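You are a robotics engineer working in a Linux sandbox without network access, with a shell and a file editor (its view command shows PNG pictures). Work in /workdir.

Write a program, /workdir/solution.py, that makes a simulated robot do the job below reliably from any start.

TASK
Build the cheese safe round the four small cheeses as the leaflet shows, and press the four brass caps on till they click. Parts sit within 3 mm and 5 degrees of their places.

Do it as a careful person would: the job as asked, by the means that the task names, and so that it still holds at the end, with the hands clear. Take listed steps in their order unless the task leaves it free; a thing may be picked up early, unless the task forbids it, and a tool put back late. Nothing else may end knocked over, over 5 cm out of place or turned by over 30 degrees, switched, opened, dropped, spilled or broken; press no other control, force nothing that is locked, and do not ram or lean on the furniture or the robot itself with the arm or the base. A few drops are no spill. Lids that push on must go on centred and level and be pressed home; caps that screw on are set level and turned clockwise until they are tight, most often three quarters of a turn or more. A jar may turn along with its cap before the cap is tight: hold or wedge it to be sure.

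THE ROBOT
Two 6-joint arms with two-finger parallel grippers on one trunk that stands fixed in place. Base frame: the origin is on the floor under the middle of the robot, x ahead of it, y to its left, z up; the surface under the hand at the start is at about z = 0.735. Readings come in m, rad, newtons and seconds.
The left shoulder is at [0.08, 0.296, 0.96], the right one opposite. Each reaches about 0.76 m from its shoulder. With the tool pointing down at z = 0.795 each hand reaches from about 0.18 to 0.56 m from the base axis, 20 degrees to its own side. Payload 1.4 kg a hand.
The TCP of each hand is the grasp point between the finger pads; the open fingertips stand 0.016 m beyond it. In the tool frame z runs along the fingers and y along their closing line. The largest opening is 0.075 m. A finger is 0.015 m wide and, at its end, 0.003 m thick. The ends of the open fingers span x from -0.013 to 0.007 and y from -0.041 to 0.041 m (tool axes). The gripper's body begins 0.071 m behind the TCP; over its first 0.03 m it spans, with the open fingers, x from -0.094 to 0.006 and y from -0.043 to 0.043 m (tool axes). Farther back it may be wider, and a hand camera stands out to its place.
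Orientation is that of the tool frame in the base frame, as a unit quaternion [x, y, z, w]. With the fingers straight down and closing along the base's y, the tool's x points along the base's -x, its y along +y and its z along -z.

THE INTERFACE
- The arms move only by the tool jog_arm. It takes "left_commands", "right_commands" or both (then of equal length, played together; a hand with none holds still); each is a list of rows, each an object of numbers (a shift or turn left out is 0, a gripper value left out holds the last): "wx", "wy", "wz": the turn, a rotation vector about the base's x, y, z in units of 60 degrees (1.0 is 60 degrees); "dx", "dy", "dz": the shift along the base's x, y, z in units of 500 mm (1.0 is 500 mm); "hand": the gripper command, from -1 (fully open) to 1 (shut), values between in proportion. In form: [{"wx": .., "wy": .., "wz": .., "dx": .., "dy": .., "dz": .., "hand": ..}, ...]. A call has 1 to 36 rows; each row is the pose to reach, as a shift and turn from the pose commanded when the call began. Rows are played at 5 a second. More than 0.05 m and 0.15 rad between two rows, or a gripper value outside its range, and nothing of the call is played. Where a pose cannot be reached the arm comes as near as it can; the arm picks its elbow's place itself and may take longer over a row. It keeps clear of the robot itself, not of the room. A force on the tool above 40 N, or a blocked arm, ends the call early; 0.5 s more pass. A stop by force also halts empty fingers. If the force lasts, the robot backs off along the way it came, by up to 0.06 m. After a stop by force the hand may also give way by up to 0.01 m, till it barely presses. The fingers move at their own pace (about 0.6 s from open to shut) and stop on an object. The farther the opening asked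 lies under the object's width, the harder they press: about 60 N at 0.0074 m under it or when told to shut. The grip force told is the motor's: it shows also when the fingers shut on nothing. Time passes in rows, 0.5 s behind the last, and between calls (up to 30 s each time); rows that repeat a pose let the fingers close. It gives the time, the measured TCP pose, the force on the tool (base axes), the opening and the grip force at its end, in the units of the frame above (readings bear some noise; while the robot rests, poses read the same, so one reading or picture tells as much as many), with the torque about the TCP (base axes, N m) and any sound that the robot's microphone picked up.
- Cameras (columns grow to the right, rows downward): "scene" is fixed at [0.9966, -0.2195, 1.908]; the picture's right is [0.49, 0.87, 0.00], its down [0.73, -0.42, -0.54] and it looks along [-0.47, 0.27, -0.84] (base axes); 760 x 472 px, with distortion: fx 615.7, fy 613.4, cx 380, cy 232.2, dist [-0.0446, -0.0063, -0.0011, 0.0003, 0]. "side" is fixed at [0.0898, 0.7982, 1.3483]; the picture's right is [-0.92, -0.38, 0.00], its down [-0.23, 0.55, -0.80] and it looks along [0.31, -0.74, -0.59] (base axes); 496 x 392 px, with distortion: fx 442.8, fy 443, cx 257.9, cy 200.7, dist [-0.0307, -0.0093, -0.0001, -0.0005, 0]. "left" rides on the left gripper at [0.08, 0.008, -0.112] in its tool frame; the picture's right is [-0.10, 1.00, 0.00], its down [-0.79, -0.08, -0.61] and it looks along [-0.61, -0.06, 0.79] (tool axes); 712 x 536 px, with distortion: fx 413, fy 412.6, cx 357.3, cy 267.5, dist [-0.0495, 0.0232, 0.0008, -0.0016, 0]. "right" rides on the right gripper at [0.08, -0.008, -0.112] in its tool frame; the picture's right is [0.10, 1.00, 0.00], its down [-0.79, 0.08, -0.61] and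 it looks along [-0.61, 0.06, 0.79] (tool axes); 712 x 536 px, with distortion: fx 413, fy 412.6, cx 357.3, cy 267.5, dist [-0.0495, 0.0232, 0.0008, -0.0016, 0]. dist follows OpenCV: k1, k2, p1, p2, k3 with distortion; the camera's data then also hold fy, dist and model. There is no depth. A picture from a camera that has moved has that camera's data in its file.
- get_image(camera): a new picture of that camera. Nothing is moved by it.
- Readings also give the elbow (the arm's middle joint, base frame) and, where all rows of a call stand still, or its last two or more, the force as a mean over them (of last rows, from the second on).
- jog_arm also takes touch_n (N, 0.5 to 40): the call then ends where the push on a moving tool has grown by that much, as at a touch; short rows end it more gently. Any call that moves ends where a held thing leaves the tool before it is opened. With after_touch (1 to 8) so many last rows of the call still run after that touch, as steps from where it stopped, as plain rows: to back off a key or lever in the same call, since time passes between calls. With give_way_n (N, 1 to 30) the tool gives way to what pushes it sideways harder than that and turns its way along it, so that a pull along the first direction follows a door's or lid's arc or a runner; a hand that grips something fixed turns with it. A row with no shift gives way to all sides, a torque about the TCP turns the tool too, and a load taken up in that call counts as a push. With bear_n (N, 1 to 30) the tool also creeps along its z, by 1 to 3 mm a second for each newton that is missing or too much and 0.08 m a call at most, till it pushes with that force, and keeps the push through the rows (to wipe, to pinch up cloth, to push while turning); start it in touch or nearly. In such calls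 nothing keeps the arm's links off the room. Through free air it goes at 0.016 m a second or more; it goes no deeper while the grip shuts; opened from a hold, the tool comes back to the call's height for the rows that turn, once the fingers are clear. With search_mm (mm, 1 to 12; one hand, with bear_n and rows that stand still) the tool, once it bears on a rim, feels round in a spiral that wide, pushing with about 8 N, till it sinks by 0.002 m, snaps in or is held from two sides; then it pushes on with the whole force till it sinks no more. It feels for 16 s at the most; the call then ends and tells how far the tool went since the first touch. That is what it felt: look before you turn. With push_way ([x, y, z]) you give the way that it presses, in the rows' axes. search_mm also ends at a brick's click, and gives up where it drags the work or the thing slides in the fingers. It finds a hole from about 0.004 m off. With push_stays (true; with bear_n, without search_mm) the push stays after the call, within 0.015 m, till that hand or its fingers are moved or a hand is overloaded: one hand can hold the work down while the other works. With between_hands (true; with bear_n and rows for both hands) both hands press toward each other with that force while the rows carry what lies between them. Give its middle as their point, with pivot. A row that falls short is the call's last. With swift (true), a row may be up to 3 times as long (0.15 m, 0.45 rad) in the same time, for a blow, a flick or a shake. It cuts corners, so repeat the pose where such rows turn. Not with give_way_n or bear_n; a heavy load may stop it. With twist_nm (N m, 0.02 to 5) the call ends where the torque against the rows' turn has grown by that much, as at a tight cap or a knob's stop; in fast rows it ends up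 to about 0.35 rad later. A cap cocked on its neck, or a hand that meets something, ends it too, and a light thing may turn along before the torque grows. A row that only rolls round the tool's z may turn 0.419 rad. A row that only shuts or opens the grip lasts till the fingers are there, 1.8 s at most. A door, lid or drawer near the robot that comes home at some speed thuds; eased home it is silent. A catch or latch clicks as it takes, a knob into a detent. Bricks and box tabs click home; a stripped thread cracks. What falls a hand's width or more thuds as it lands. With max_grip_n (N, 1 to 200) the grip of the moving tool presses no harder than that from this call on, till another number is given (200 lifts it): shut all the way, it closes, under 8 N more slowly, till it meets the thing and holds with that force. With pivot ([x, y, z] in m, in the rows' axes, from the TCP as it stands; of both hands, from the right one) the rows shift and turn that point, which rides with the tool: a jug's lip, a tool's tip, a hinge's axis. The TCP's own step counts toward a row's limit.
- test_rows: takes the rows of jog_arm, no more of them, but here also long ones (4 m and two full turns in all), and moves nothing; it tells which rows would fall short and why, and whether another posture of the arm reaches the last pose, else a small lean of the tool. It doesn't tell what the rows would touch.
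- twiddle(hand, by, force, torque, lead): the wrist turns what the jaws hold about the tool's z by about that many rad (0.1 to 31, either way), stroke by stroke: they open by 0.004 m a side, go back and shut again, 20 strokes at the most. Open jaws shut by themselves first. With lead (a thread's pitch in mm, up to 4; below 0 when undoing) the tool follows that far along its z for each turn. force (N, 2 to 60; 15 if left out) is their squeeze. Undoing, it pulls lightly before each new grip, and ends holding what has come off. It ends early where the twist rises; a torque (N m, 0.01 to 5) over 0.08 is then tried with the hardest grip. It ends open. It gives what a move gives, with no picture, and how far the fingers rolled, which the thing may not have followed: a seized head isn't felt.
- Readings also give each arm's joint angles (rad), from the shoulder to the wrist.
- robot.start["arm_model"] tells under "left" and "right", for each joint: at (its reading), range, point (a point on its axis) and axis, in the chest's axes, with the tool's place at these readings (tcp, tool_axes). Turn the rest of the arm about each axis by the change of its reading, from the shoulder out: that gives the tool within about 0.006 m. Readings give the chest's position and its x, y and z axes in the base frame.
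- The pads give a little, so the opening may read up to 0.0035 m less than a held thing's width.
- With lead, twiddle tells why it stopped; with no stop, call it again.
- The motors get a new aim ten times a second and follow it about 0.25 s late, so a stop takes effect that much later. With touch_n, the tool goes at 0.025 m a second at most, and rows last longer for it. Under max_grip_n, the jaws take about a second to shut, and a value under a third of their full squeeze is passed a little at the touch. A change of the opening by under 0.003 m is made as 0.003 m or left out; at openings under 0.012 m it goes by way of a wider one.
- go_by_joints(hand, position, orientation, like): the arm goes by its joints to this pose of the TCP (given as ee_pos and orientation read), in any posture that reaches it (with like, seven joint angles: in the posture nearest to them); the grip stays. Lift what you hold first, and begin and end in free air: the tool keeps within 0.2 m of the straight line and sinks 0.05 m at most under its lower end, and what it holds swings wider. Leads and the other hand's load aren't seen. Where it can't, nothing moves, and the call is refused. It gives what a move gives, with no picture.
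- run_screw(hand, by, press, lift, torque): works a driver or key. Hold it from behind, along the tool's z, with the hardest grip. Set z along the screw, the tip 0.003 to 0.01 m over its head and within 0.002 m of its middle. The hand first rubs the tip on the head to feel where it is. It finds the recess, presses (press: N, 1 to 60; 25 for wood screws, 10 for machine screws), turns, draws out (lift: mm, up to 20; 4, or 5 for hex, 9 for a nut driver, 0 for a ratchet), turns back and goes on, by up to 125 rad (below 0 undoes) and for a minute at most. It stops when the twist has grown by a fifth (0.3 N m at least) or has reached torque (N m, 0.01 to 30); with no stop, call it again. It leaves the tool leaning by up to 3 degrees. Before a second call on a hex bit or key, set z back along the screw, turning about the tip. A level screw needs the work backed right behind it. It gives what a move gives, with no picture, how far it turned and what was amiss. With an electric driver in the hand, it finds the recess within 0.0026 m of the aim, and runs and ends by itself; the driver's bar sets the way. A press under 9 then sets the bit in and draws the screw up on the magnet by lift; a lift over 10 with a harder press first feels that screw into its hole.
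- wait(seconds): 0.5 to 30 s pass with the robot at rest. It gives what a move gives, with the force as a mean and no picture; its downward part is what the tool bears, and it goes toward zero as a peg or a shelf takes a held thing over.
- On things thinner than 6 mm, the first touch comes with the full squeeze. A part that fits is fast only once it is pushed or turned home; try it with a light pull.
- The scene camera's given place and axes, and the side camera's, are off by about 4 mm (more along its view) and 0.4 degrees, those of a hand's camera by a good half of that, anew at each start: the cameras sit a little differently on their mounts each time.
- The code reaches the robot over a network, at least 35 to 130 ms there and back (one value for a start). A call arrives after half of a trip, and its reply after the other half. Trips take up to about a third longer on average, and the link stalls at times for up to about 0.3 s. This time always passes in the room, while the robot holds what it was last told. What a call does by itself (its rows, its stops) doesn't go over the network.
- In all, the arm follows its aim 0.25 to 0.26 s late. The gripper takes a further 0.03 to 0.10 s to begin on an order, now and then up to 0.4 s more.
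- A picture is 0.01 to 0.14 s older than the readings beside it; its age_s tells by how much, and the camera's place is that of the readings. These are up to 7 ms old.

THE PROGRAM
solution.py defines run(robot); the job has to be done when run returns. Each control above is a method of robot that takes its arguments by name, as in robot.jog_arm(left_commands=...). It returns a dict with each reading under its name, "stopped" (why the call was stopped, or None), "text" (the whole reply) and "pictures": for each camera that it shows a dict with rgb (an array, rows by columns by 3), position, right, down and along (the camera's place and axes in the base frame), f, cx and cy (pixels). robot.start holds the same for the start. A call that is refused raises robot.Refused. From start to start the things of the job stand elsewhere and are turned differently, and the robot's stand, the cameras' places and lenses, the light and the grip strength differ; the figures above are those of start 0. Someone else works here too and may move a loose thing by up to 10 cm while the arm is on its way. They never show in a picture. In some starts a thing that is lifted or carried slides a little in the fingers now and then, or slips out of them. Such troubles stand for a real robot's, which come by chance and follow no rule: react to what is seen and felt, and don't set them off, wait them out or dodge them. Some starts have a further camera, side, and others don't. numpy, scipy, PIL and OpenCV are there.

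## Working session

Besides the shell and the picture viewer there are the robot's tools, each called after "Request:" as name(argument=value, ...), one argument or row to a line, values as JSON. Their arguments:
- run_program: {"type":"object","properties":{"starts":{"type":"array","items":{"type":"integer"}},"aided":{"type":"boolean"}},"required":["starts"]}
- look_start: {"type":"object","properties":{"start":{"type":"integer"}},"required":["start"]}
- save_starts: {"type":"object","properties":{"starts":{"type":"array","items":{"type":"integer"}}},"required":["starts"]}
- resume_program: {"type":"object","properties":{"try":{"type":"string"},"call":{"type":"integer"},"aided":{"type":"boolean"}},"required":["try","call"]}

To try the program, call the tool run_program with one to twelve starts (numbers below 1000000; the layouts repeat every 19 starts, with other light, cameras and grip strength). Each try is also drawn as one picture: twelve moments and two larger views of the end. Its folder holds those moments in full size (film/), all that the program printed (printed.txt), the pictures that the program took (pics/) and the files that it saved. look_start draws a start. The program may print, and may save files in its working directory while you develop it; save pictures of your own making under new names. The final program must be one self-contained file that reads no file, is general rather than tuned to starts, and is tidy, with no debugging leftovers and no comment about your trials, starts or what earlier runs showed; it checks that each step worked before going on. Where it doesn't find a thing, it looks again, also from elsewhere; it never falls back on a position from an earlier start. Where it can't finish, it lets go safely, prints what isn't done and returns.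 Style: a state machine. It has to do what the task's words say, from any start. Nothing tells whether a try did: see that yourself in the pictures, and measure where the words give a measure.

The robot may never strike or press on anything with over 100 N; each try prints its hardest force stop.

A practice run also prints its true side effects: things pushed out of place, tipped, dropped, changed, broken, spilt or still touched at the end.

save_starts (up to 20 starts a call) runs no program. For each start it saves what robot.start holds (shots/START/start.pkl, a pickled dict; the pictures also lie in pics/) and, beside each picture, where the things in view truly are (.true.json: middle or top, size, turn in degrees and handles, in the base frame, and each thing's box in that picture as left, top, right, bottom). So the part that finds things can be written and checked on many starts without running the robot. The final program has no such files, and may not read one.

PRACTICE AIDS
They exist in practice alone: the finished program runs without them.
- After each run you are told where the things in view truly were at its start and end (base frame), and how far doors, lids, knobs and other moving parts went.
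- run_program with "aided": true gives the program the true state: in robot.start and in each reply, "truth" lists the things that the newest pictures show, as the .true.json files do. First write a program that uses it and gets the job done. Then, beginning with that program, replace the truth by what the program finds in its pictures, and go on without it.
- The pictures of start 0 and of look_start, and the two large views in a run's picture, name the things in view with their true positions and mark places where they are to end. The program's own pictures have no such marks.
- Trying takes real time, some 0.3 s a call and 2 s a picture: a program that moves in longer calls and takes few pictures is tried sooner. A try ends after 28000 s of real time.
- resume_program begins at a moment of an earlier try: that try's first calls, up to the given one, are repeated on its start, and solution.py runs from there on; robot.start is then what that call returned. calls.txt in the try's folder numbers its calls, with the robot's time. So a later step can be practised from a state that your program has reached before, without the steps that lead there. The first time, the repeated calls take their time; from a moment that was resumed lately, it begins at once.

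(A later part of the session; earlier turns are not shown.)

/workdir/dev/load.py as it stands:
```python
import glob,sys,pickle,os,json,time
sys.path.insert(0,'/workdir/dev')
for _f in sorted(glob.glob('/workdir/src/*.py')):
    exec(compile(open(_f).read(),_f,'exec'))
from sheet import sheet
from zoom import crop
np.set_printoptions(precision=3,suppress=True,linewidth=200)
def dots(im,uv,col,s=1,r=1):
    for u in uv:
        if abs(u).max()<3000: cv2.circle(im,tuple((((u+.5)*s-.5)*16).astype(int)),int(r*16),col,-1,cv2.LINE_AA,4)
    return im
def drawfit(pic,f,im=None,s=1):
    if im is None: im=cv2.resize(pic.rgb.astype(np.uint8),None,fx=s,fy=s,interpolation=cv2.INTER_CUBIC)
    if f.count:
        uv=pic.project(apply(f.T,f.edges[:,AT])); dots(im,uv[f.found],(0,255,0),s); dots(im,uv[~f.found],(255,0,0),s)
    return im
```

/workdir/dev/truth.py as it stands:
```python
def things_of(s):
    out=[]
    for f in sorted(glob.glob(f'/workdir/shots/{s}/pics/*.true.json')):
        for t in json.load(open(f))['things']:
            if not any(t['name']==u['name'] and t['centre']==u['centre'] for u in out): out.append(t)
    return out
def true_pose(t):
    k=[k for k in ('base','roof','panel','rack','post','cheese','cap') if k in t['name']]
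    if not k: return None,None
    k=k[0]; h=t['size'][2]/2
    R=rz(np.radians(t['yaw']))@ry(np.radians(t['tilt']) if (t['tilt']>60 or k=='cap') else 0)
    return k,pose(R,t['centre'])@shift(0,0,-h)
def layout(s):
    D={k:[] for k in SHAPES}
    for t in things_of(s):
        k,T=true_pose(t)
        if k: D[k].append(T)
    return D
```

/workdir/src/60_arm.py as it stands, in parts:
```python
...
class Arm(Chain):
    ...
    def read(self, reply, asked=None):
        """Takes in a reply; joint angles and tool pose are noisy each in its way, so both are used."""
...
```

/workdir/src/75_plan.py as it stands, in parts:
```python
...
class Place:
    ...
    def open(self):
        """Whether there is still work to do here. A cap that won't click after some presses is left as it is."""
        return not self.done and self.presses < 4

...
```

```bash
cd /workdir; pkill -f mem.txt; ls runs | tail -14; cat dev/lg.sh dev/batch.py dev/why.py dev/show.py; grep -n "TROUBLE\|^.[0-9]*. move" runs/035_start55/log.txt | cut -c1-170 | head -70
```

```text
033_start27
034_start27
035_start38
035_start39
035_start40
035_start41
035_start45
035_start46
035_start47
035_start48
035_start50
035_start52
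035_start55
035_start56
#!/bin/bash
# lg.sh [run] : short log of a run
d=/workdir/runs/$1; [ -d $d ] || d=$(ls -d /workdir/runs/${1}* | tail -1); echo $d
python3 - "$d" "${2:-0}" "${3:-99999}" <<'PY'
import sys,re
for l in open(sys.argv[1]+'/log.txt'):
    m=re.match(r'\[(\d+)\]',l)
    if m and not int(sys.argv[2])<=int(m[1])<=int(sys.argv[3]): continue
    if ' look ' in l: l=re.sub(r' n\d+ s0?([\d.]+) x(\d+) d\S+ r\S+',lambda m:' '+m[1]+('x'+m[2] if int(m[2])>9 else ''),l).replace(' | ',' ')
    print(re.sub(r'  +',' ',l.rstrip())[:170])
PY
tail -4 $d/printed.txt
exec(open('/workdir/dev/rig.py').read())
def run(robot):
    t0=time.process_time(); cell=Cell(Counted(robot)); b=Builder(cell); drive(b,b.begin,most=14); print(CALLS[0],'calls',round(time.process_time()-t0),'s cpu')
import sys
exec(open('/workdir/dev/rig.py').read()); exec(open('/workdir/dev/fake.py').read())
def last(run):
    f=sorted(glob.glob(f'/workdir/runs/{run}/b*.pkl'))[-1]; return run+'/'+os.path.basename(f)
def opened(path): return load_builder(Fake(0),path)
if __name__=='__main__':
  for run in sys.argv[1:]:
    b,st=opened(run if 'pkl' in run else last(run)); cell=b.cell
    print('==',run,'base',cell.known('base')[0].T[:3,3],round(heading(cell.known('base')[0].T[:3,0])/DEG))
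    for t in cell.known('cap'):
        if t.home: print('home'); continue
        out=[]
        for rough in (False,True):
            how=handling('cap',t.T,rough)
            out.append([round(cost_to_take(a,t,how,t.T).min(),1) for a in cell.arms.values()])
        print('cap',t.middle,'axis',t.T[:3,2],'sure',t.sure,'handy',t.handy,out)
    for p in b.steps[-1]:
        if p.thing: continue
        print('place',p.seats()[0][:3,3],[[round(cost_to_put(a,None,HANDLING[h],p,slice(None))[0].min(),1) for a in cell.arms.values()] for h in ('cap','lying cap')])
import sys,glob,cv2,numpy as np
# show.py RUN n n n ... : sheet of look overlays
d=sorted(glob.glob('/workdir/runs/%s*'%sys.argv[1]),key=lambda s:(s.endswith(sys.argv[1]),s))[-1]; ims=[]
for n in sys.argv[2:]:
    im=cv2.imread('%s/l%04d.jpg'%(d,int(n))); im=cv2.resize(im,(800,602),interpolation=cv2.INTER_AREA); cv2.putText(im,n,(5,20),0,.7,(0,255,255),2); ims.append(im)
c=1 if len(ims)==1 else 2 if len(ims)<5 else 3
while len(ims)%c: ims.append(ims[0]*0)
S=np.vstack([np.hstack(ims[i:i+c]) for i in range(0,len(ims),c)]); s=min(1,1500/S.shape[1])
cv2.imwrite('/workdir/v/a.png',cv2.resize(S,None,fx=s,fy=s,interpolation=cv2.INTER_AREA))
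57:[19] move rack right 0.1 [ 0.5  -0.11  0.73] Place tilt 6 6 [0.44 0.07 0.76] [ 0.  0. 38.] 0.0
89:[51] move cheese left 0.5 [ 0.26 -0.08  0.74] Place tilt 8 5 [0.47 0.04 0.77] [ 0.  0. 24.] 0.0
125:[79] move cheese left 0.7 [ 0.39 -0.12  0.74] Place tilt 21 19 [0.47 0.1  0.77] [ 0.  0. 24.] 0.0
161:[108] move cheese left 0.8 [0.6  0.11 0.74] Place tilt 23 19 [0.41 0.04 0.77] [ 0.  0. 24.] 0.0
197:[137] move cheese right 1.5 [0.24 0.13 0.74] Place tilt 18 30 [0.41 0.1  0.77] [ 0.  0. 24.] 0.0
233:[165] move post left 0.8 [0.55 0.21 0.74] Place tilt 30 30 [ 0.51 -0.    0.75] [  0.   0. 105.] 0.0
265:[195] move post left 0.4 [0.55 0.26 0.74] Place tilt 0 0 [0.37 0.14 0.75] [ 0.  0. 72.] 0.0
297:[227] move post left 0.4 [0.55 0.37 0.74] Place tilt 10 10 [0.51 0.14 0.75] [ 0.  0. 72.] 0.0
329:[260] move post left 0.1 [0.55 0.31 0.74] Place tilt 10 10 [ 0.37 -0.    0.75] [ 0.  0. 90.] 0.0
361:[289] move panel right 3.0 [0.27 0.29 0.74] Place tilt 60 60 [0.51 0.07 0.76] [  0.   0. 107.] 0.008
416:[339] move panel left 0.6 [0.42 0.28 0.74] Place tilt 30 30 [ 0.44 -0.    0.76] [  0.   0. 107.] 0.0
460:[387] TROUBLE the panel rests on a post
489:[411] TROUBLE the panel did not go down
538:[454] TROUBLE the panel did not go down
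592:[503] TROUBLE the panel did not go down
641:[543] TROUBLE the panel did not go down
680:[577] TROUBLE the panel did not go down
730:[618] TROUBLE the panel did not go down
769:[651] TROUBLE the panel did not go down
817:[693] TROUBLE the panel rests on a post
860:[732] TROUBLE the panel rests on a post
877:[747] TROUBLE the panel rests on a post
921:[790] TROUBLE the panel did not go down
965:[830] TROUBLE the panel did not go down
987:[850] TROUBLE the panel rests on a post
```

```bash
cd /workdir; dev/lg.sh 035_start55 160 415; cat runs/035_start55/printed.txt | tail -30
```

```text
/workdir/runs/035_start55
[160] look left 0.1s panel3 .86 panel2 .78 post3 .89 post2 .81
[160] offset [-0.37 -0.4 1.61 0.01 -0.04 -0.07] ERR -0.4 1.0 0.2 yaw -0.0 tilt 0.2/1.0
[161] look right 0.1s base0 1.00 rack0 .86 cheese3 1.00
[161] offset [-0.34 -0.95 1.95 0.12 0.04 -0.01] ERR -0.3 0.5 0.6 yaw -0.0 tilt 0.3/1.0
[161] == release
[163] == inspect
[164] look left 0.1s panel3 .79 panel2 .81 post3 .92 post2 .78
[164] offset [ 0. -0. 0. 0. -0. 0.] ERR -0.3 0.5 -0.4 yaw -0.0 tilt 0.2/0.0
[165] look right 0.1s base0 1.00 panel3 .97 rack0 .84 cheese3 .87
[165] offset [-0.22 -0.48 0.5 0.53 -0.64 0.16] ERR -0.6 -0.1 0.2 yaw -0.0 tilt 1.0/0.0
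[165] == choose
[165] move post left 0.8 [0.55 0.21 0.74] Place tilt 30 30 [ 0.51 -0. 0.75] [ 0. 0. 105.] 0.0
[165] == reach
[170] look left 0.1s post0 .77 post1 .86 post2 .79
[170] reach True True 0.1 0.1
[170] == grasp
[172] look left 0.1s post0 .85 post1 .89 post2 .78
[174] grasp miss [-0.37 -0.57 -0.3 ] opening 21.1 58.5
[176] look left 0.1s post0 .90 post1 .87 post2 .72
[176] in hand [-0.01 0.04 0.63 -1.74 0.2 -0.81]
[176] == carry
[178] look left 0.1s post0 .94
[178] offset [-0.33 -2.95 46.82 -0.35 0.4 0.11] ERR -0.0 -1.3 0.8 yaw 1.1 tilt 0.5/1.0
[181] look right 0.1s base0 .99 post0 .90 post1 .79 post2 .69
[181] offset [-0.49 -0.59 32.7 -0.31 0.29 -0.02] ERR 0.7 -0.9 0.7 yaw 1.0 tilt 0.4/1.0
[182] look left 0.1s base0 1.00 post0 .91
[182] offset [-1.05 -0.4 33.12 -0.33 0.34 -0.06] ERR 0.2 -0.7 1.1 yaw 0.9 tilt 0.5/1.0
[182] == tuck
[186] slide [ 6.04 -3.45 14.32 6.78 6.33 0.59] [-4.22 -0.58 1.77]
[187] right [ 4.07 -1.19 5. 0.21 -0.03 0.45] [ 2.38 -2.19 0.89]
[187] == press_home
[188] press [ 0.3 1.43 -1.83 0.03 -0.4 -0.13] [ 1.25 -0.7 6.98]
[190] look right 0.1s base0 .97 post0 .96 post1 .80 post3 .68
[190] offset [ 1.08 -1.28 -0.42 -0.41 -0.24 -0.1 ] ERR 0.6 -0.5 0.6 yaw 0.9 tilt 0.5/0.0
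[191] look left 0.1s base0 1.00 post0 .93
[191] offset [ 0.3 -0.75 0. -0.15 0.11 0.1 ] ERR 0.2 -0.3 1.0 yaw 1.1 tilt 0.2/0.0
[191] == release
[193] == inspect
[194] look right 0.1s base0 .97 post0 .93 post1 .70 post2 .64
[194] offset [-0.23 -0.64 -0. 0.52 0.89 -1.14] ERR 0.7 -1.1 1.0 yaw -0.1 tilt 1.0/0.0
[195] look left 0.0s post0 .84
[195] offset [-0.18 -0.61 0.35 0.1 0. -1.24] ERR -0.4 -0.5 1.3 yaw -0.2 tilt 0.1/0.0
[195] == choose
[195] move post left 0.4 [0.55 0.26 0.74] Place tilt 0 0 [0.37 0.14 0.75] [ 0. 0. 72.] 0.0
[195] == reach
[198] look left 0.2s post2 .86 base0 .98 panel3 .88 post1 .55x10 post1 .55x10 post1 .82
[198] reach True True 1.3 0.5
[198] == grasp
[200] look left 0.2s post2 .79 panel3 .86 post1 .29 post1 .29 post1 .76 post1 .77
[204] grasp miss [ 4.13 1.28 11.87] opening 21.1 59.1
[206] look left 0.4s base0 1.00 post2 .77 panel3 .85 post1 .72 post1 .72 post1 .70 post1 .71
[206] in hand [-0.54 0.11 11.87 0.54 -0.33 -0.07]
[206] == carry
[208] look left 0.1s base0 .91 post1 .82 rack0 .67
[208] offset [ 1.44 2.27 40.76 0.81 0.05 -0.11] ERR -0.3 -0.0 0.8 yaw -0.1 tilt 0.8/1.0
[211] look right 0.2s base0 .90 panel1 .81 panel0 .79 panel3 .79 post1 .88
[211] offset [-1.26 -1.44 32.79 0.04 0.62 -0.01] ERR 0.7 -0.7 0.8 yaw -0.0 tilt 0.6/0.0
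[212] look left 0.1s base0 .93 post1 .77 rack0 .64
[212] offset [-1.31 -1.29 32.77 0.06 0.59 0.15] ERR 0.7 -0.6 0.8 yaw 0.2 tilt 0.6/0.0
[212] == tuck
[218] slide [-2.93 -0.41 11.78 7.09 -6.58 -0.12] [-1.36 1.39 1.25]
[219] right [-1.82 -0.6 2.75 0.29 -0.02 0.22] [ 2.32 -1.52 -0.57]
[219] == press_home
[220] press [-1.43 0.47 -0.7 0.07 0.22 0.09] [-1.24 0.79 6.59]
[222] look right 0.2s base0 .64 !panel1 .61 !panel0 .61 !rack0 .56 post1 .81 base0 .65 base0 .86
[222] offset [-0.18 -0.32 0.73 -0.18 -0.13 0.19] ERR 0.9 -0.3 1.7 yaw 0.2 tilt 0.2/0.0
[223] look left 0.1s base0 .95 post1 .82
[223] offset [-0.37 -0.31 0.24 -0.24 -0.19 0.37] ERR 0.6 -0.2 1.2 yaw 0.4 tilt 0.3/0.0
[223] == release
[225] == inspect
[226] look right 0.2s base0 .86 panel1 .72 !panel0 .56 panel3 .64 post1 .94
[226] offset [ 0.4 -0.65 0.01 0.21 0.87 -0.72] ERR 1.7 -1.2 1.0 yaw -0.7 tilt 0.9/0.0
[227] look left 0.1s base0 .93 post1 .89 rack0 .67
[227] offset [-0.82 -0.44 -1.55 -0.11 -0.13 -0.04] ERR -0.8 -0.5 -0.5 yaw -0.0 tilt 0.2/0.0
[227] == choose
[227] move post left 0.4 [0.55 0.37 0.74] Place tilt 10 10 [0.51 0.14 0.75] [ 0. 0. 72.] 0.0
[227] == reach
[231] look left 0.1s post2 .85 post3 .93
[231] reach True True 0.1 0.1
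[231] == grasp
[233] look left 0.2s post2 .72 post3 .60 post3 .60 post3 .80 post3 .90
[237] grasp miss [ 4.69 0.59 10.23] opening 21.1 58.9
[239] look left 0.1s !post2 .55x13 post3 .92
[239] in hand [ 1.97 0.07 11.6 -0.29 1.02 -0.64]
[239] == carry
[241] look left 0.1s base0 .88 post3 .87 !post2 .27
[241] offset [ 6.35 1.19 41.84 -0.05 -1.63 0.33] ERR 1.5 -0.0 0.8 yaw 0.3 tilt 1.6/2.0
[244] look right 0.1s base0 .94 rack0 .73 !post2 .48 post3 .96
[244] offset [ 3.27 1.97 34.72 0.1 -0.74 -0.07] ERR 1.5 0.6 0.7 yaw -0.1 tilt 0.7/1.0
[245] look left 0.1s base0 .84 post3 .85 !post2 .27
[245] offset [ 2.73 1.23 35. 0.08 -0.82 -0.03] ERR 0.9 -0.1 1.0 yaw -0.0 tilt 0.8/1.0
[245] == tuck
[251] slide [-1.43 4.61 8.01 -6.24 -6.62 0.52] [ 2.02 -2.15 0.3 ]
[252] right [-2.6 3.32 1.09 -0.01 0.8 0.2 ] [-3.13 1. 0.02]
[252] == press_home
[253] press [-1.17 -0.2 -1.31 0.15 0.08 -0.11] [ 1.58 -0.47 6.24]
[255] look right 0.2s base0 .50 !rack0 .58 !post2 .44 post3 .94 base0 .51 base0 .94
[255] offset [ 0.85 1.33 -0.5 0.26 -0.1 -0.01] ERR 0.9 0.8 0.5 yaw -0.0 tilt 0.3/0.0
[256] look left 0.1s base0 .86 post3 .87
[256] offset [ 0.12 0.53 -0.35 0.25 -0.05 0.03] ERR 0.3 -0.0 0.7 yaw 0.0 tilt 0.3/0.0
[256] == release
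[258] == inspect
[259] look right 0.1s base0 .91 post3 .86 !rack0 .61 !post2 .43
[259] offset [ 0.37 0.68 -0.84 -0.39 0.65 -0.22] ERR 1.4 1.0 0.2 yaw -0.2 tilt 0.8/0.0
[260] look left 0.1s base0 .81 post3 .87 !post2 .26
[260] offset [ 0.13 0.49 -0.57 0.17 0.04 -0.23] ERR 0.4 0.0 0.4 yaw -0.2 tilt 0.2/0.0
[260] == choose
[260] move post left 0.1 [0.55 0.31 0.74] Place tilt 10 10 [ 0.37 -0. 0.75] [ 0. 0. 90.] 0.0
[260] == reach
[263] look left 0.2s post2 .65 post2 .68 post2 .74 post2 .85
[263] reach True True 5.2 2.4
[263] == grasp
[265] look left 0.0s post2 .88
[267] grasp miss [-1.26 0.39 -3.35] opening 21.1 59.0
[269] look left 0.1s post2 .75
[269] in hand [-1.7 -0.02 0.02 0.29 1.47 -0.26]
[269] == carry
[272] look left 0.1s base0 .88 post2 .80 rack0 .65
[272] offset [-0.58 -1.48 43.35 -0.18 0.35 -0.2 ] ERR 0.1 -1.0 0.4 yaw 0.8 tilt 0.4/1.0
[275] look right 0.2s base0 .87 panel1 .94 panel2 .87 post2 .96
[275] offset [ 0.26 -0.29 31.51 -0.22 0.26 -0.3 ] ERR 0.8 -0.8 1.5 yaw 0.7 tilt 0.3/1.0
[276] look left 0.1s base0 .77 post2 .74 !rack0 .61
[276] offset [-0.67 -0.05 31.83 -0.28 0.37 -0.38] ERR 0.1 -0.5 1.8 yaw 0.6 tilt 0.5/1.0
[276] == tuck
[280] slide [ 4.53 -4.16 14.72 6.51 6.31 0.38] [-4.5 0.22 2.66]
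[281] right [ 3.02 -2.46 13.27 -0.02 -0.27 0.23] [ 0.16 -0.89 4.85]
[281] == press_home
[282] press [-0.03 0.69 -1.45 -0.14 -0.1 -0.06] [-0.87 1.56 5.69]
[284] look right 0.3s base0 .64 panel1 .71 panel2 .69 post2 .91 base0 .63 base0 .89
[284] offset [ 0.24 -0.25 0.14 -0.24 -0.03 -0.27] ERR 0.4 0.3 1.1 yaw -0.3 tilt 0.2/0.0
[285] look left 0.1s base0 .86 post2 .78
[285] offset [-0.46 -0.17 0.45 -0.27 0.15 -0.26] ERR -0.0 0.4 1.4 yaw -0.3 tilt 0.3/0.0
[285] == release
[287] == inspect
[288] look right 0.2s base0 .85 panel1 .64 !panel2 .60 post2 .90
[288] offset [ 0.16 -0.46 -0.02 0.21 0.52 -0.37] ERR 1.1 -0.5 1.0 yaw -0.4 tilt 0.6/0.0
[289] look left 0.1s base0 .85 post2 .79
[289] offset [-0.18 -0.22 0.27 -0. 0.06 -0.19] ERR 0.1 -0.0 1.3 yaw -0.2 tilt 0.1/0.0
[289] == choose
[289] move panel right 3.0 [0.27 0.29 0.74] Place tilt 60 60 [0.51 0.07 0.76] [ 0. 0. 107.] 0.008
[289] == reach
[294] look right 0.2s panel0 .42 panel1 .70 panel0 .56 panel0 .55 panel0 .56
[294] reach True True 0.0 0.0
[294] == grasp
[296] look right 0.1s panel1 .83
[299] grasp miss [-1.18 0.57 -0.17] opening 11.0 59.1
[301] look right 0.2s panel0 .69 panel1 .68 panel0 .69 panel0 .78 panel0 .70
[301] in hand [ 0.74 0.42 -1.79 -0.12 0.05 -0.8 ]
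[301] == carry
[303] look right 0.3s panel0 .69 panel2 .75 panel3 .63 panel1 .81 panel0 .69 panel0 .61 panel0 .67
[303] offset [ 1.78 2.91 131.96 0.65 0.41 0.26] ERR -1.0 1.3 -0.5 yaw 0.3 tilt 0.8/1.0
[306] look left 0.2s base0 .89 panel0 .79 !panel3 .35x11 !panel2 .36
[306] offset [ 1.44 -1.46 121.97 0.45 0.25 -0.44] ERR -0.6 0.1 0.5 yaw -0.4 tilt 0.5/1.0
[307] look right 0.2s base0 .94 panel0 .62 panel3 .68 panel2 .77 panel0 .71 panel0 .84
[307] offset [ 3.15 -1.23 121.86 0.6 -0.84 -0.34] ERR 0.1 0.2 0.4 yaw -0.3 tilt 1.0/1.0
[307] == slot_in
[310] look left 0.2s base0 .87 panel0 .89 !panel3 .19 !panel2 .38
[310] offset [ -3.32 -1.32 117.23 -0.42 6.13 -0.14] ERR 0.3 0.0 0.4 yaw -0.2 tilt 6.1/6.0
[311] look right 0.2s base0 .97 panel0 .71 panel3 .82 panel2 .76 panel0 .62 panel0 .74 panel0 .70
[311] offset [ -3.33 -1.4 117.1 -0.37 6.08 -0.1 ] ERR 0.2 -0.1 0.3 yaw -0.1 tilt 6.1/6.0
[311] miss [-2.02 -1.49 -0. ] 0.4
[316] look left 0.1s base0 .82 panel0 .89 !panel3 .22 !panel2 .41
[316] offset [ -0.06 -1.8 123.86 -0.94 4.49 0.13] ERR -0.0 0.0 1.2 yaw 0.1 tilt 4.6/4.0
[317] look right 0.2s base0 .93 panel0 .67 panel3 .65 panel2 .76 panel0 .67 panel0 .82
[317] offset [ -1.16 -1.39 123.97 -0.78 4.6 0.27] ERR -1.0 0.3 1.3 yaw 0.2 tilt 4.7/4.0
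[317] miss [-0.4 -0.19 0. ] 8.9
[318] nod [-1.45 0.94 -8.06] [3.46 1.48 0.84]
[322] look left 0.3s base0 .59 panel0 .86 !panel3 .17 !panel2 .31 base0 .59 base0 .83
[322] offset [ 3.56 -0.87 113.82 -0.87 4.64 -0.14] ERR 0.7 0.8 1.1 yaw -0.2 tilt 4.7/4.0
[323] look right 0.1s base0 .82 panel0 .81 !panel3 .58 panel2 .65
[323] offset [ 3.48 -1.18 113.54 -0.83 4.59 -0.14] ERR 0.6 0.5 0.9 yaw -0.2 tilt 4.7/4.0
[323] miss [1.17 0.07 0.01] 8.6
[325] look left 0.2s base0 .86 panel0 .91 !panel3 .14 !panel2 .30
[325] offset [ 2.91 -0.71 110.37 -0.7 4.78 0.04] ERR 0.2 -0.2 0.7 yaw 0.0 tilt 4.8/5.0
[326] look right 0.2s base0 .87 panel0 .69 !panel3 .56 panel2 .69 panel0 .69 panel0 .70 panel0 .70
[326] offset [ 2.92 -0.76 110.39 -0.71 4.76 0.03] ERR 0.2 -0.2 0.7 yaw 0.0 tilt 4.8/5.0
[326] miss [ 0.89 -0.05 0. ] 5.7
[327] nod [ 0.81 0.78 -5.27] [-2.91 -1.34 -0.9 ]
[328] level [ 1.26 -0.8 89.22 -0.02 -0.19 0.2 ] [2.63 1.14 0.17]
[329] == press_home
[330] press [-0.34 0.63 7.78 0.07 0.04 -0.06] [-0.84 -0.46 -0.62]
[332] look left 0.2s base0 .77 !panel3 .15 panel0 .84 !panel2 .34
[332] offset [ 0.99 -0.31 8.56 -0.11 -0.51 0.13] ERR 0.3 -0.2 0.1 yaw 0.1 tilt 0.5/0.0
[333] look right 0.4s base0 .68 panel2 .72 base0 .56x21 base0 .75 base0 .74
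[333] offset [ 0.11 -1.47 9.37 -0.35 -0.32 0.1 ] ERR -0.4 -1.1 0.9 yaw 0.1 tilt 0.5/0.0
[333] == release
[335] == inspect
[336] look left 0.3s base0 .63 panel0 .81 !panel3 .17 !panel2 .35 base0 .62 base0 .89
[336] offset [ 0.43 -1.38 2.19 -1.19 0.3 -0.19] ERR 0.5 -0.2 2.7 yaw -0.2 tilt 1.2/0.0
[337] look right 0.1s base0 .74 !panel3 .32 !panel2 .50
[337] offset [ 0.14 -1.18 2.23 -1.16 0.28 -0.28] ERR 0.2 -0.1 2.7 yaw -0.3 tilt 1.2/0.0
[339] look right 0.3s base0 .91 panel0 .61 rack0 .85 panel0 .60 panel0 .76 panel0 .80
[339] offset [-0.19 -0.54 1.2 -0.49 -0.5 -0.35] ERR -0.9 -0.1 1.7 yaw -0.4 tilt 0.7/0.0
[339] == choose
[339] move panel left 0.6 [0.42 0.28 0.74] Place tilt 30 30 [ 0.44 -0. 0.76] [ 0. 0. 107.] 0.0
[339] == reach
[342] look left 0.2s base0 .81 !panel2 .30 panel3 .02 !panel1 .39 panel3 .02 panel3 .87
[342] reach True True 2.1 0.2
[342] == grasp
[344] look left 0.2s base0 .81 panel3 .82 !panel2 .51x19 panel1 .91x15
[346] grasp miss [-1.04 -0.87 0.24] opening 11.0 59.3
[348] look left 0.3s base0 .81 panel3 .63 !panel2 .57 panel1 .81 panel3 .68 panel3 .84
[348] in hand [-2.34 -0.24 0.15 -0.43 -4.2 -0.4 ]
[348] == carry
[351] look left 0.2s base0 .81 panel3 .56 panel3 .57 panel3 .52 panel3 .60
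[351] offset [ -1.63 -0.43 133.92 -0.12 -0.09 -0.35] ERR -7.5 0.6 0.4 yaw -0.4 tilt 0.1/5.0
[354] look right 0.2s base0 .89 panel3 .35x22 panel3 .26x15 panel3 .92
[354] offset [ 10.81 -1.81 127.07 -0.64 -4.61 -0.69] ERR 0.6 -0.3 0.4 yaw -0.7 tilt 4.7/5.0
[355] look left 0.2s base0 .87 panel3 .56 panel3 .56 panel3 .49 panel3 .54
[355] offset [ 10.75 -2. 126.94 -0.68 -4.54 -0.75] ERR 0.6 -0.4 0.3 yaw -0.7 tilt 4.6/5.0
[355] == slot_in
[360] look right 0.4s base0 .65 panel3 .46 base0 .65 base0 .71 base0 .71 panel3 .47 panel3 .87
[360] offset [ -0.55 8.01 136.68 2.46 3.53 -0.56] ERR 0.1 -0.4 0.0 yaw -0.5 tilt 4.3/4.0
[361] look left 0.2s base0 .85 !panel3 .53 !panel3 .55 !panel3 .51 !panel3 .48
[361] offset [ -0.41 8.12 136.8 2.36 3.55 -0.49] ERR 0.3 -0.2 0.1 yaw -0.4 tilt 4.3/4.0
[361] miss [ 4.03 4.87 -0.02] 22.9
[366] look right 0.4s base0 .50 panel3 .29 base0 .50 base0 .71 base0 .72 panel3 .30 panel3 .88
[366] offset [ 1.22 6.53 134.87 2.31 1.69 -0.31] ERR 0.1 -0.7 0.3 yaw -1.3 tilt 2.9/3.0
[367] look left 0.2s base0 .92 !panel3 .53 !panel3 .45 !panel3 .52 !panel3 .54
[367] offset [ 1.33 6.57 134.99 2.27 1.7 -0.31] ERR 0.2 -0.7 0.4 yaw -1.3 tilt 2.8/3.0
[367] miss [ 5.93 3.36 -0.01] 23.1
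[372] look right 0.5s base0 .64 panel3 .32 base0 .64 base0 .69 base0 .52 panel3 .32 panel3 .87
[372] offset [ 0.74 6.59 134.78 2.25 1.78 -0.06] ERR 0.7 -0.6 0.2 yaw -1.0 tilt 2.9/3.0
[373] look left 0.2s base0 .91 !panel3 .52 !panel3 .54 !panel3 .50 !panel3 .49
[373] offset [ 0.82 6.59 134.89 2.25 1.78 -0.06] ERR 0.8 -0.6 0.3 yaw -1.0 tilt 2.9/3.0
[373] miss [ 5.34 3.59 -0.01] 22.9
[378] look right 0.4s base0 .59 panel3 .34 base0 .59 base0 .72 base0 .72 panel3 .35 panel3 .91
[378] offset [ 0.35 7. 135.09 2.26 1.94 0.25] ERR 0.5 -0.2 0.5 yaw -0.7 tilt 3.0/3.0
[379] look left 0.2s base0 .85 panel3 .53 panel3 .53 panel3 .50 panel3 .72
[379] offset [ -3.04 8.7 135.2 2.88 3.69 -0.05] ERR -1.2 0.9 0.5 yaw -1.0 tilt 4.7/3.0
[379] miss [ 1.15 5.91 -0.02] 21.1
[384] look right 0.4s base0 .64 panel3 .88 base0 .64 base0 .73 base0 .59
[384] offset [ -0.44 6.82 135.56 2.2 2.5 0.37] ERR 0.2 -0.3 -0.0 yaw -0.6 tilt 3.3/3.0
[385] look left 0.1s panel3 .66 panel3 .66 panel3 .89
[385] offset [ 0.11 6.78 135.51 2.14 2.25 0.47] ERR 0.6 -0.3 -0.1 yaw -0.5 tilt 3.1/3.0
[385] miss [ 4.55 4.2 -0.01] 23.0
[386] nod [-4.62 7.44 1.28] [0.3 0.71 5.48]
[387] jiggle 110.19641274287618 [-0.92 1.76 0.61]
[387] TROUBLE the panel rests on a post
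[387] == recover
[388] == carry
[390] look left 0.1s panel3 .42 panel3 .36 panel3 .49 panel3 .91
[390] offset [ 33.59 -0.29 144.25 0.18 -18.01 0.76] ERR 4.0 -1.8 -8.9 yaw 0.8 tilt 18.0/17.0
[393] look right 0.4s base0 .66 panel3 .88 base0 .66 base0 .65 base0 .68
[393] offset [ -6.01 0.88 133.16 0.51 1.06 -0.45] ERR 0.2 -0.5 -0.4 yaw -0.4 tilt 1.2/1.0
[394] look left 0.1s panel3 .71 panel3 .71 panel3 .83
[394] offset [ -5.39 0.98 133.14 0.56 0.98 -0.65] ERR 0.8 -0.5 -0.4 yaw -0.6 tilt 1.1/1.0
[394] == slot_in
[399] look right 0.2s base0 .68 panel3 .78 base0 .68 base0 .91
[399] offset [ -2.6 0.6 119.76 0.78 5.19 0.23] ERR -0.4 -1.2 0.0 yaw -0.7 tilt 5.2/5.0
[400] look left 0.0s panel3 .73
[400] offset [ -2.61 0.6 119.75 0.78 5.19 0.22] ERR -0.4 -1.2 0.0 yaw -0.7 tilt 5.2/5.0
[400] miss [-0.66 0.22 -0.01] 4.0
[401] nod [ 0.27 -1.55 -6.98] [-0.9 1.5 -0.43]
[403] look right 0.1s base0 .82 panel3 .80
[403] offset [ 0.56 -0.42 105.94 0.01 5.18 -0.16] ERR -0.3 -1.5 0.2 yaw -0.2 tilt 5.2/5.0
[404] look left 0.1s panel3 .75
[404] offset [ 0.56 -0.42 105.94 0.01 5.19 -0.17] ERR -0.3 -1.5 0.2 yaw -0.2 tilt 5.2/5.0
[404] miss [-0.7 -0.47 -0.01] 1.7
[405] nod [ 0.47 -1.87 -6.04] [-0.14 0.16 -0.23]
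[406] level [-0.33 -0.71 89.82 -0.02 0.18 0.06] [-2.11 1.89 -0.5 ]
[407] == press_home
[408] press [-3.54 -0.05 13.54 -0.27 1.16 -0.18] [-3.75 2.91 11.21]
[410] look right 0.1s base0 .81 panel3 .91
[410] offset [-2.06 -1.11 14.42 -0.45 -0.24 0.18] ERR -1.1 -1.7 -1.1 yaw -0.8 tilt 0.5/1.0
[411] look left 0.3s !base0 .67x31 !base0 .54x24 !base0 .62 !base0 .64
[411] offset [-2.06 -1.11 14.42 -0.45 -0.24 0.18] ERR -1.1 -1.7 -1.1 yaw -0.8 tilt 0.5/1.0
[411] TROUBLE the panel did not go down
[411] == recover
[413] == carry
[415] look left 0.1s panel3 .74
[415] offset [ -3.28 0.13 142.85 0.99 1.02 0.11] ERR -1.1 -0.8 -0.7 yaw -0.9 tilt 1.4/1.0
T 830 the panel did not go down
T 850 the panel rests on a post
Not done: 3 x panel, 1 x roof, 4 x cap
857 calls 167 s cpu
T 387 the panel rests on a post
T 411 the panel did not go down
T 454 the panel did not go down
T 503 the panel did not go down
T 543 the panel did not go down
T 577 the panel did not go down
T 618 the panel did not go down
T 651 the panel did not go down
T 693 the panel rests on a post
T 732 the panel rests on a post
T 747 the panel rests on a post
T 790 the panel did not go down
T 830 the panel did not go down
T 850 the panel rests on a post
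Not done: 3 x panel, 1 x roof, 4 x cap
857 calls 167 s cpu
```

```bash
cd /workdir; python3 dev/show.py 035_start55 354 360 384 410
```

```text
(no output)
```

View /workdir/v/a.png

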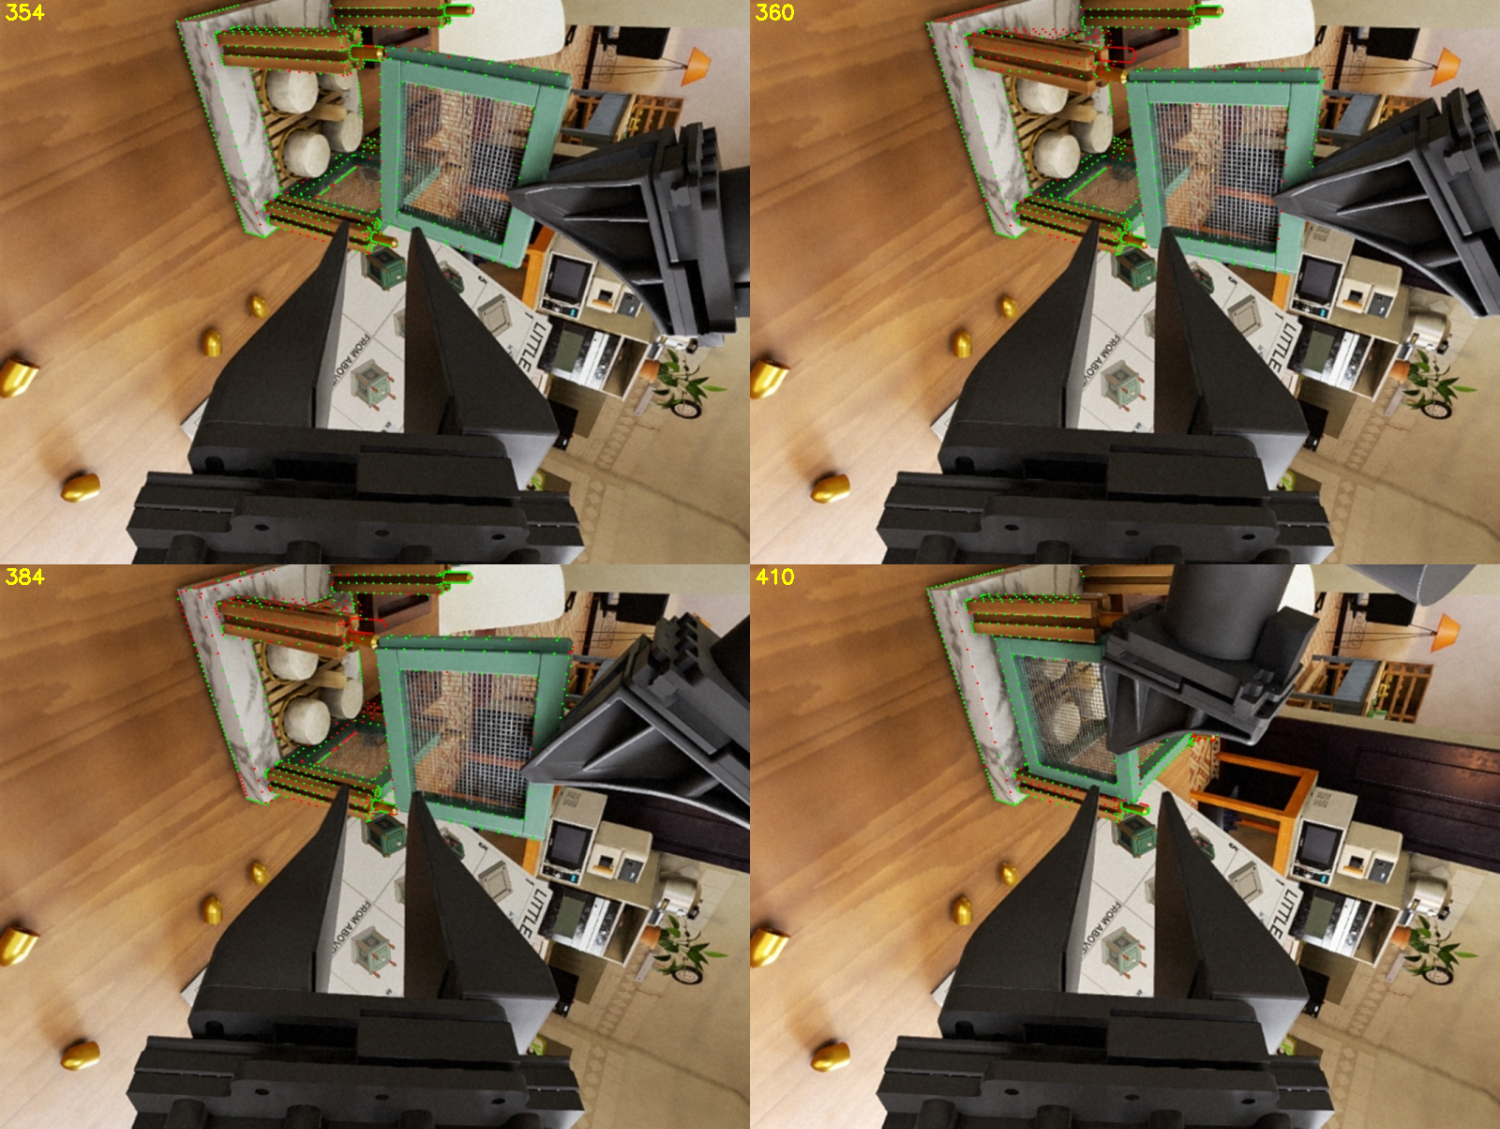

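```bash
cd /workdir; dev/lg.sh 035_start55 415 860 | grep -v "look\|== " | grep -n "press\|level\|TROUBLE\|nod" | cut -c1-130; cat > dev/tr.py <<'E'
import sys
exec(open('/workdir/dev/rig.py').read())
run=sys.argv[1]
for n in sys.argv[3:]:
    st=pickle.load(open('/workdir/runs/%s/s%04d.pkl'%(run,int(n)),'rb')); tr=st['extra']['truth']
    print(n,st['extra']['cam'],' | '.join('%s %s y%.0f t%.0f'%(u['name'].split()[-1],np.round(np.array(u['centre'])*1000,1),u['yaw'],u['tilt']) for u in tr if any(k in u['name'] for k in sys.argv[2].split(','))))
E
python3 dev/tr.py 035_start55 base,post,panel 288 337 354 384 393 410 453 502 542
```

```text
17:[440] nod [ 1.79 -1.97 -7.33] [-0.58 0.68 0.54]
24:[448] nod [ 0.95 -0.99 -4.69] [-0.22 0.58 -0.52]
25:[449] level [-0.34 2.15 91.76 0.31 0.19 -0.04] [ 0.09 -0.66 0.2 ]
26:[451] press [-2.78 -1.72 8.82 -0.46 0.97 0.07] [-3.25 3.02 7.12]
29:[454] TROUBLE the panel did not go down
39:[472] nod [ 0.69 -0.26 -5.59] [-0.69 0.81 1.08]
55:[497] nod [ 1.43 -0.9 -5.15] [-0.18 0.55 0.57]
56:[498] level [-2.72 -0.57 91.37 0.21 0.23 0.23] [-1.62 0.94 -0.32]
57:[500] press [-2.17 -0.8 19.03 -1.26 1.51 -0.18] [-7.38 3.32 15.78]
60:[503] TROUBLE the panel did not go down
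73:[527] nod [ 1.14 -0.81 -6.19] [-0.44 0.25 0.59]
83:[537] nod [-0.34 -1.3 -5.43] [-0.41 0.72 0.29]
84:[538] level [-1.81 1.02 91.91 0.11 0.45 0.16] [-0.56 0.91 -0.34]
85:[540] press [-5.09 -0.64 21.02 -0.47 1.99 0.38] [-7.39 3.98 14.26]
88:[543] TROUBLE the panel did not go down
95:[556] nod [ 0.26 -0.57 -5.68] [-0.72 1.25 -0.6 ]
105:[571] nod [ 0.76 -0.04 -4.39] [-1.02 1.88 0.34]
106:[572] level [-2.25 1.17 89.56 0.1 0.16 0.05] [-0.72 0.1 -1.46]
107:[574] press [-0.43 0.93 20.49 -1.5 1.34 -0.59] [-8.7 3.91 17.82]
110:[577] TROUBLE the panel did not go down
129:[606] nod [ 2.14 0.95 -3.23] [-1.42 1.68 -0.19]
134:[612] nod [ 0.63 -0.72 -4.98] [-0.44 0.52 0.78]
135:[613] level [-2.89 1.51 92.71 0.4 0.52 0.26] [-0.61 0.78 0.73]
136:[615] press [-4.88 -0.27 20.74 -0.54 1.85 0.61] [-7.86 5.09 14.16]
139:[618] TROUBLE the panel did not go down
149:[635] nod [ 0.24 -1.3 -7.03] [-0.72 1.35 0.19]
156:[645] nod [ 0.54 -0.16 -4.61] [-0.24 -0.17 0.49]
157:[646] level [-0.46 0.11 91.05 0.1 0.19 0.1 ] [-1.39 2.02 -0.74]
158:[648] press [-1.75 -0.13 21.04 -1.45 1.76 -0.02] [-9.29 4.99 15.96]
161:[651] TROUBLE the panel did not go down
180:[682] nod [ 3.8 -2.32 -6.05] [-1.06 1.56 0.4 ]
187:[692] nod [-0.41 1.26 -1.74] [-1.22 2.01 -0.27]
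189:[693] TROUBLE the panel rests on a post
205:[721] nod [ 1.03 -1.38 -7.85] [-1.11 1.95 -0.02]
212:[731] nod [-1.3 0.87 -1.09] [-2.31 2.46 1.45]
214:[732] TROUBLE the panel rests on a post
221:[746] nod [-0.69 1.24 -1.12] [-0.79 1.44 1.07]
223:[747] TROUBLE the panel rests on a post
239:[777] nod [ 0.96 -0.64 -6.54] [-0.46 0.29 0.47]
243:[784] nod [ 0.07 -0.77 -6.61] [-0.95 0.28 0.24]
244:[785] level [-1.81 -0.31 90.87 0.11 0.27 0.19] [-1.38 1.58 -0.35]
245:[787] press [-3.32 -0.18 21.75 -0.48 2.12 0.92] [-7.92 4.68 14.27]
248:[790] TROUBLE the panel did not go down
255:[805] nod [ 0.51 -1.85 -6.65] [-0.55 0.42 -0.06]
268:[824] nod [ 0.42 -1.13 -5.02] [-0.37 0.28 -0.22]
269:[825] level [-1.16 -0.61 90.04 -0.06 -0.07 0.18] [-0.15 -0.02 -1.42]
270:[827] press [-6.53 -2.11 21.53 -0.44 2.68 1.49] [-6.7 3.83 12.93]
273:[830] TROUBLE the panel did not go down
283:[849] nod [-2.08 1.3 -0.81] [-1.01 1.07 0.56]
285:[850] TROUBLE the panel rests on a post
288 right base [439.  68. 749.] y-91 t0 | post [510. 137. 821.] y179 t0 | post [368.  -1. 821.] y-91 t0 | post [370. 139. 821.] y-91 t0 | post [508.  -3. 821.] y-92 t0 | panel [274. 291. 794.] y-94 t0 | panel [324. 288. 794.] y-94 t0 | panel [374. 284. 794.] y-94 t0 | panel [424. 281. 794.] y-94 t0
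337 right base [439.  68. 749.] y-91 t0 | post [510. 137. 821.] y179 t0 | post [368.  -1. 821.] y-91 t0 | post [370. 139. 821.] y-91 t0 | post [508.  -3. 821.] y-91 t0 | panel [509.  67. 817.] y-91 t0 | panel [324. 288. 794.] y-94 t0 | panel [374. 284. 794.] y-94 t0 | panel [424. 281. 794.] y-94 t0
354 right base [439.  68. 749.] y-91 t0 | post [510. 137. 821.] y179 t0 | post [368.  -1. 821.] y-91 t0 | post [370. 139. 821.] y-91 t0 | post [508.  -3. 821.] y-91 t0 | panel [509.  67. 817.] y-91 t0 | panel [324. 288. 794.] y-94 t0 | panel [374. 284. 794.] y-94 t0 | panel [432.  -1. 944.] y-1 t5
384 right base [439.  68. 749.] y-91 t0 | post [510. 137. 821.] y179 t0 | post [373.  -6. 822.] y-91 t6 | post [370. 139. 821.] y-91 t0 | post [508.  -3. 821.] y-91 t0 | panel [509.  67. 817.] y-91 t0 | panel [324. 288. 794.] y-94 t0 | panel [374. 284. 794.] y-94 t0 | panel [436.  -7. 953.] y0 t3
393 right base [439.  68. 749.] y-91 t0 | post [510. 137. 821.] y179 t0 | post [365.  -1. 821.] y-91 t2 | post [370. 139. 821.] y-91 t0 | post [508.  -3. 821.] y-91 t0 | panel [509.  67. 817.] y-91 t0 | panel [324. 288. 794.] y-94 t0 | panel [374. 284. 794.] y-94 t0 | panel [443.  -3. 951.] y-1 t1
410 right base [439.  68. 749.] y-91 t0 | post [510. 137. 821.] y179 t0 | post [368.  -2. 821.] y-91 t1 | post [370. 139. 821.] y-91 t0 | post [509.  -3. 821.] y-91 t0 | panel [509.  67. 817.] y-90 t0 | panel [324. 288. 794.] y-94 t0 | panel [374. 284. 794.] y-94 t0 | panel [439.  -3. 833.] y0 t1
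453 right base [439.  68. 749.] y-91 t0 | post [514. 137. 822.] y179 t4 | post [362.  -3. 822.] y-91 t6 | post [370. 139. 821.] y-91 t0 | post [513.  -3. 822.] y-90 t5 | panel [513.  67. 818.] y-90 t4 | panel [324. 288. 794.] y-94 t0 | panel [374. 284. 794.] y-94 t0 | panel [437.  -4. 830.] y-1 t2
502 right base [439.  68. 749.] y-91 t0 | post [513. 137. 821.] y179 t3 | post [364.  -2. 822.] y-91 t4 | post [370. 138. 821.] y-91 t0 | post [512.  -4. 822.] y-91 t4 | panel [513.  67. 818.] y-90 t3 | panel [324. 288. 794.] y-94 t0 | panel [374. 284. 794.] y-94 t0 | panel [435.  -4. 839.] y-1 t1
542 right base [439.  68. 749.] y-91 t0 | post [510. 137. 821.] y179 t0 | post [368.  -2. 821.] y-92 t1 | post [370. 138. 821.] y-91 t0 | post [508.  -3. 821.] y-91 t0 | panel [509.  68. 817.] y-90 t0 | panel [324. 288. 794.] y-94 t0 | panel [374. 284. 794.] y-94 t0 | panel [439.  -3. 839.] y0 t0
```

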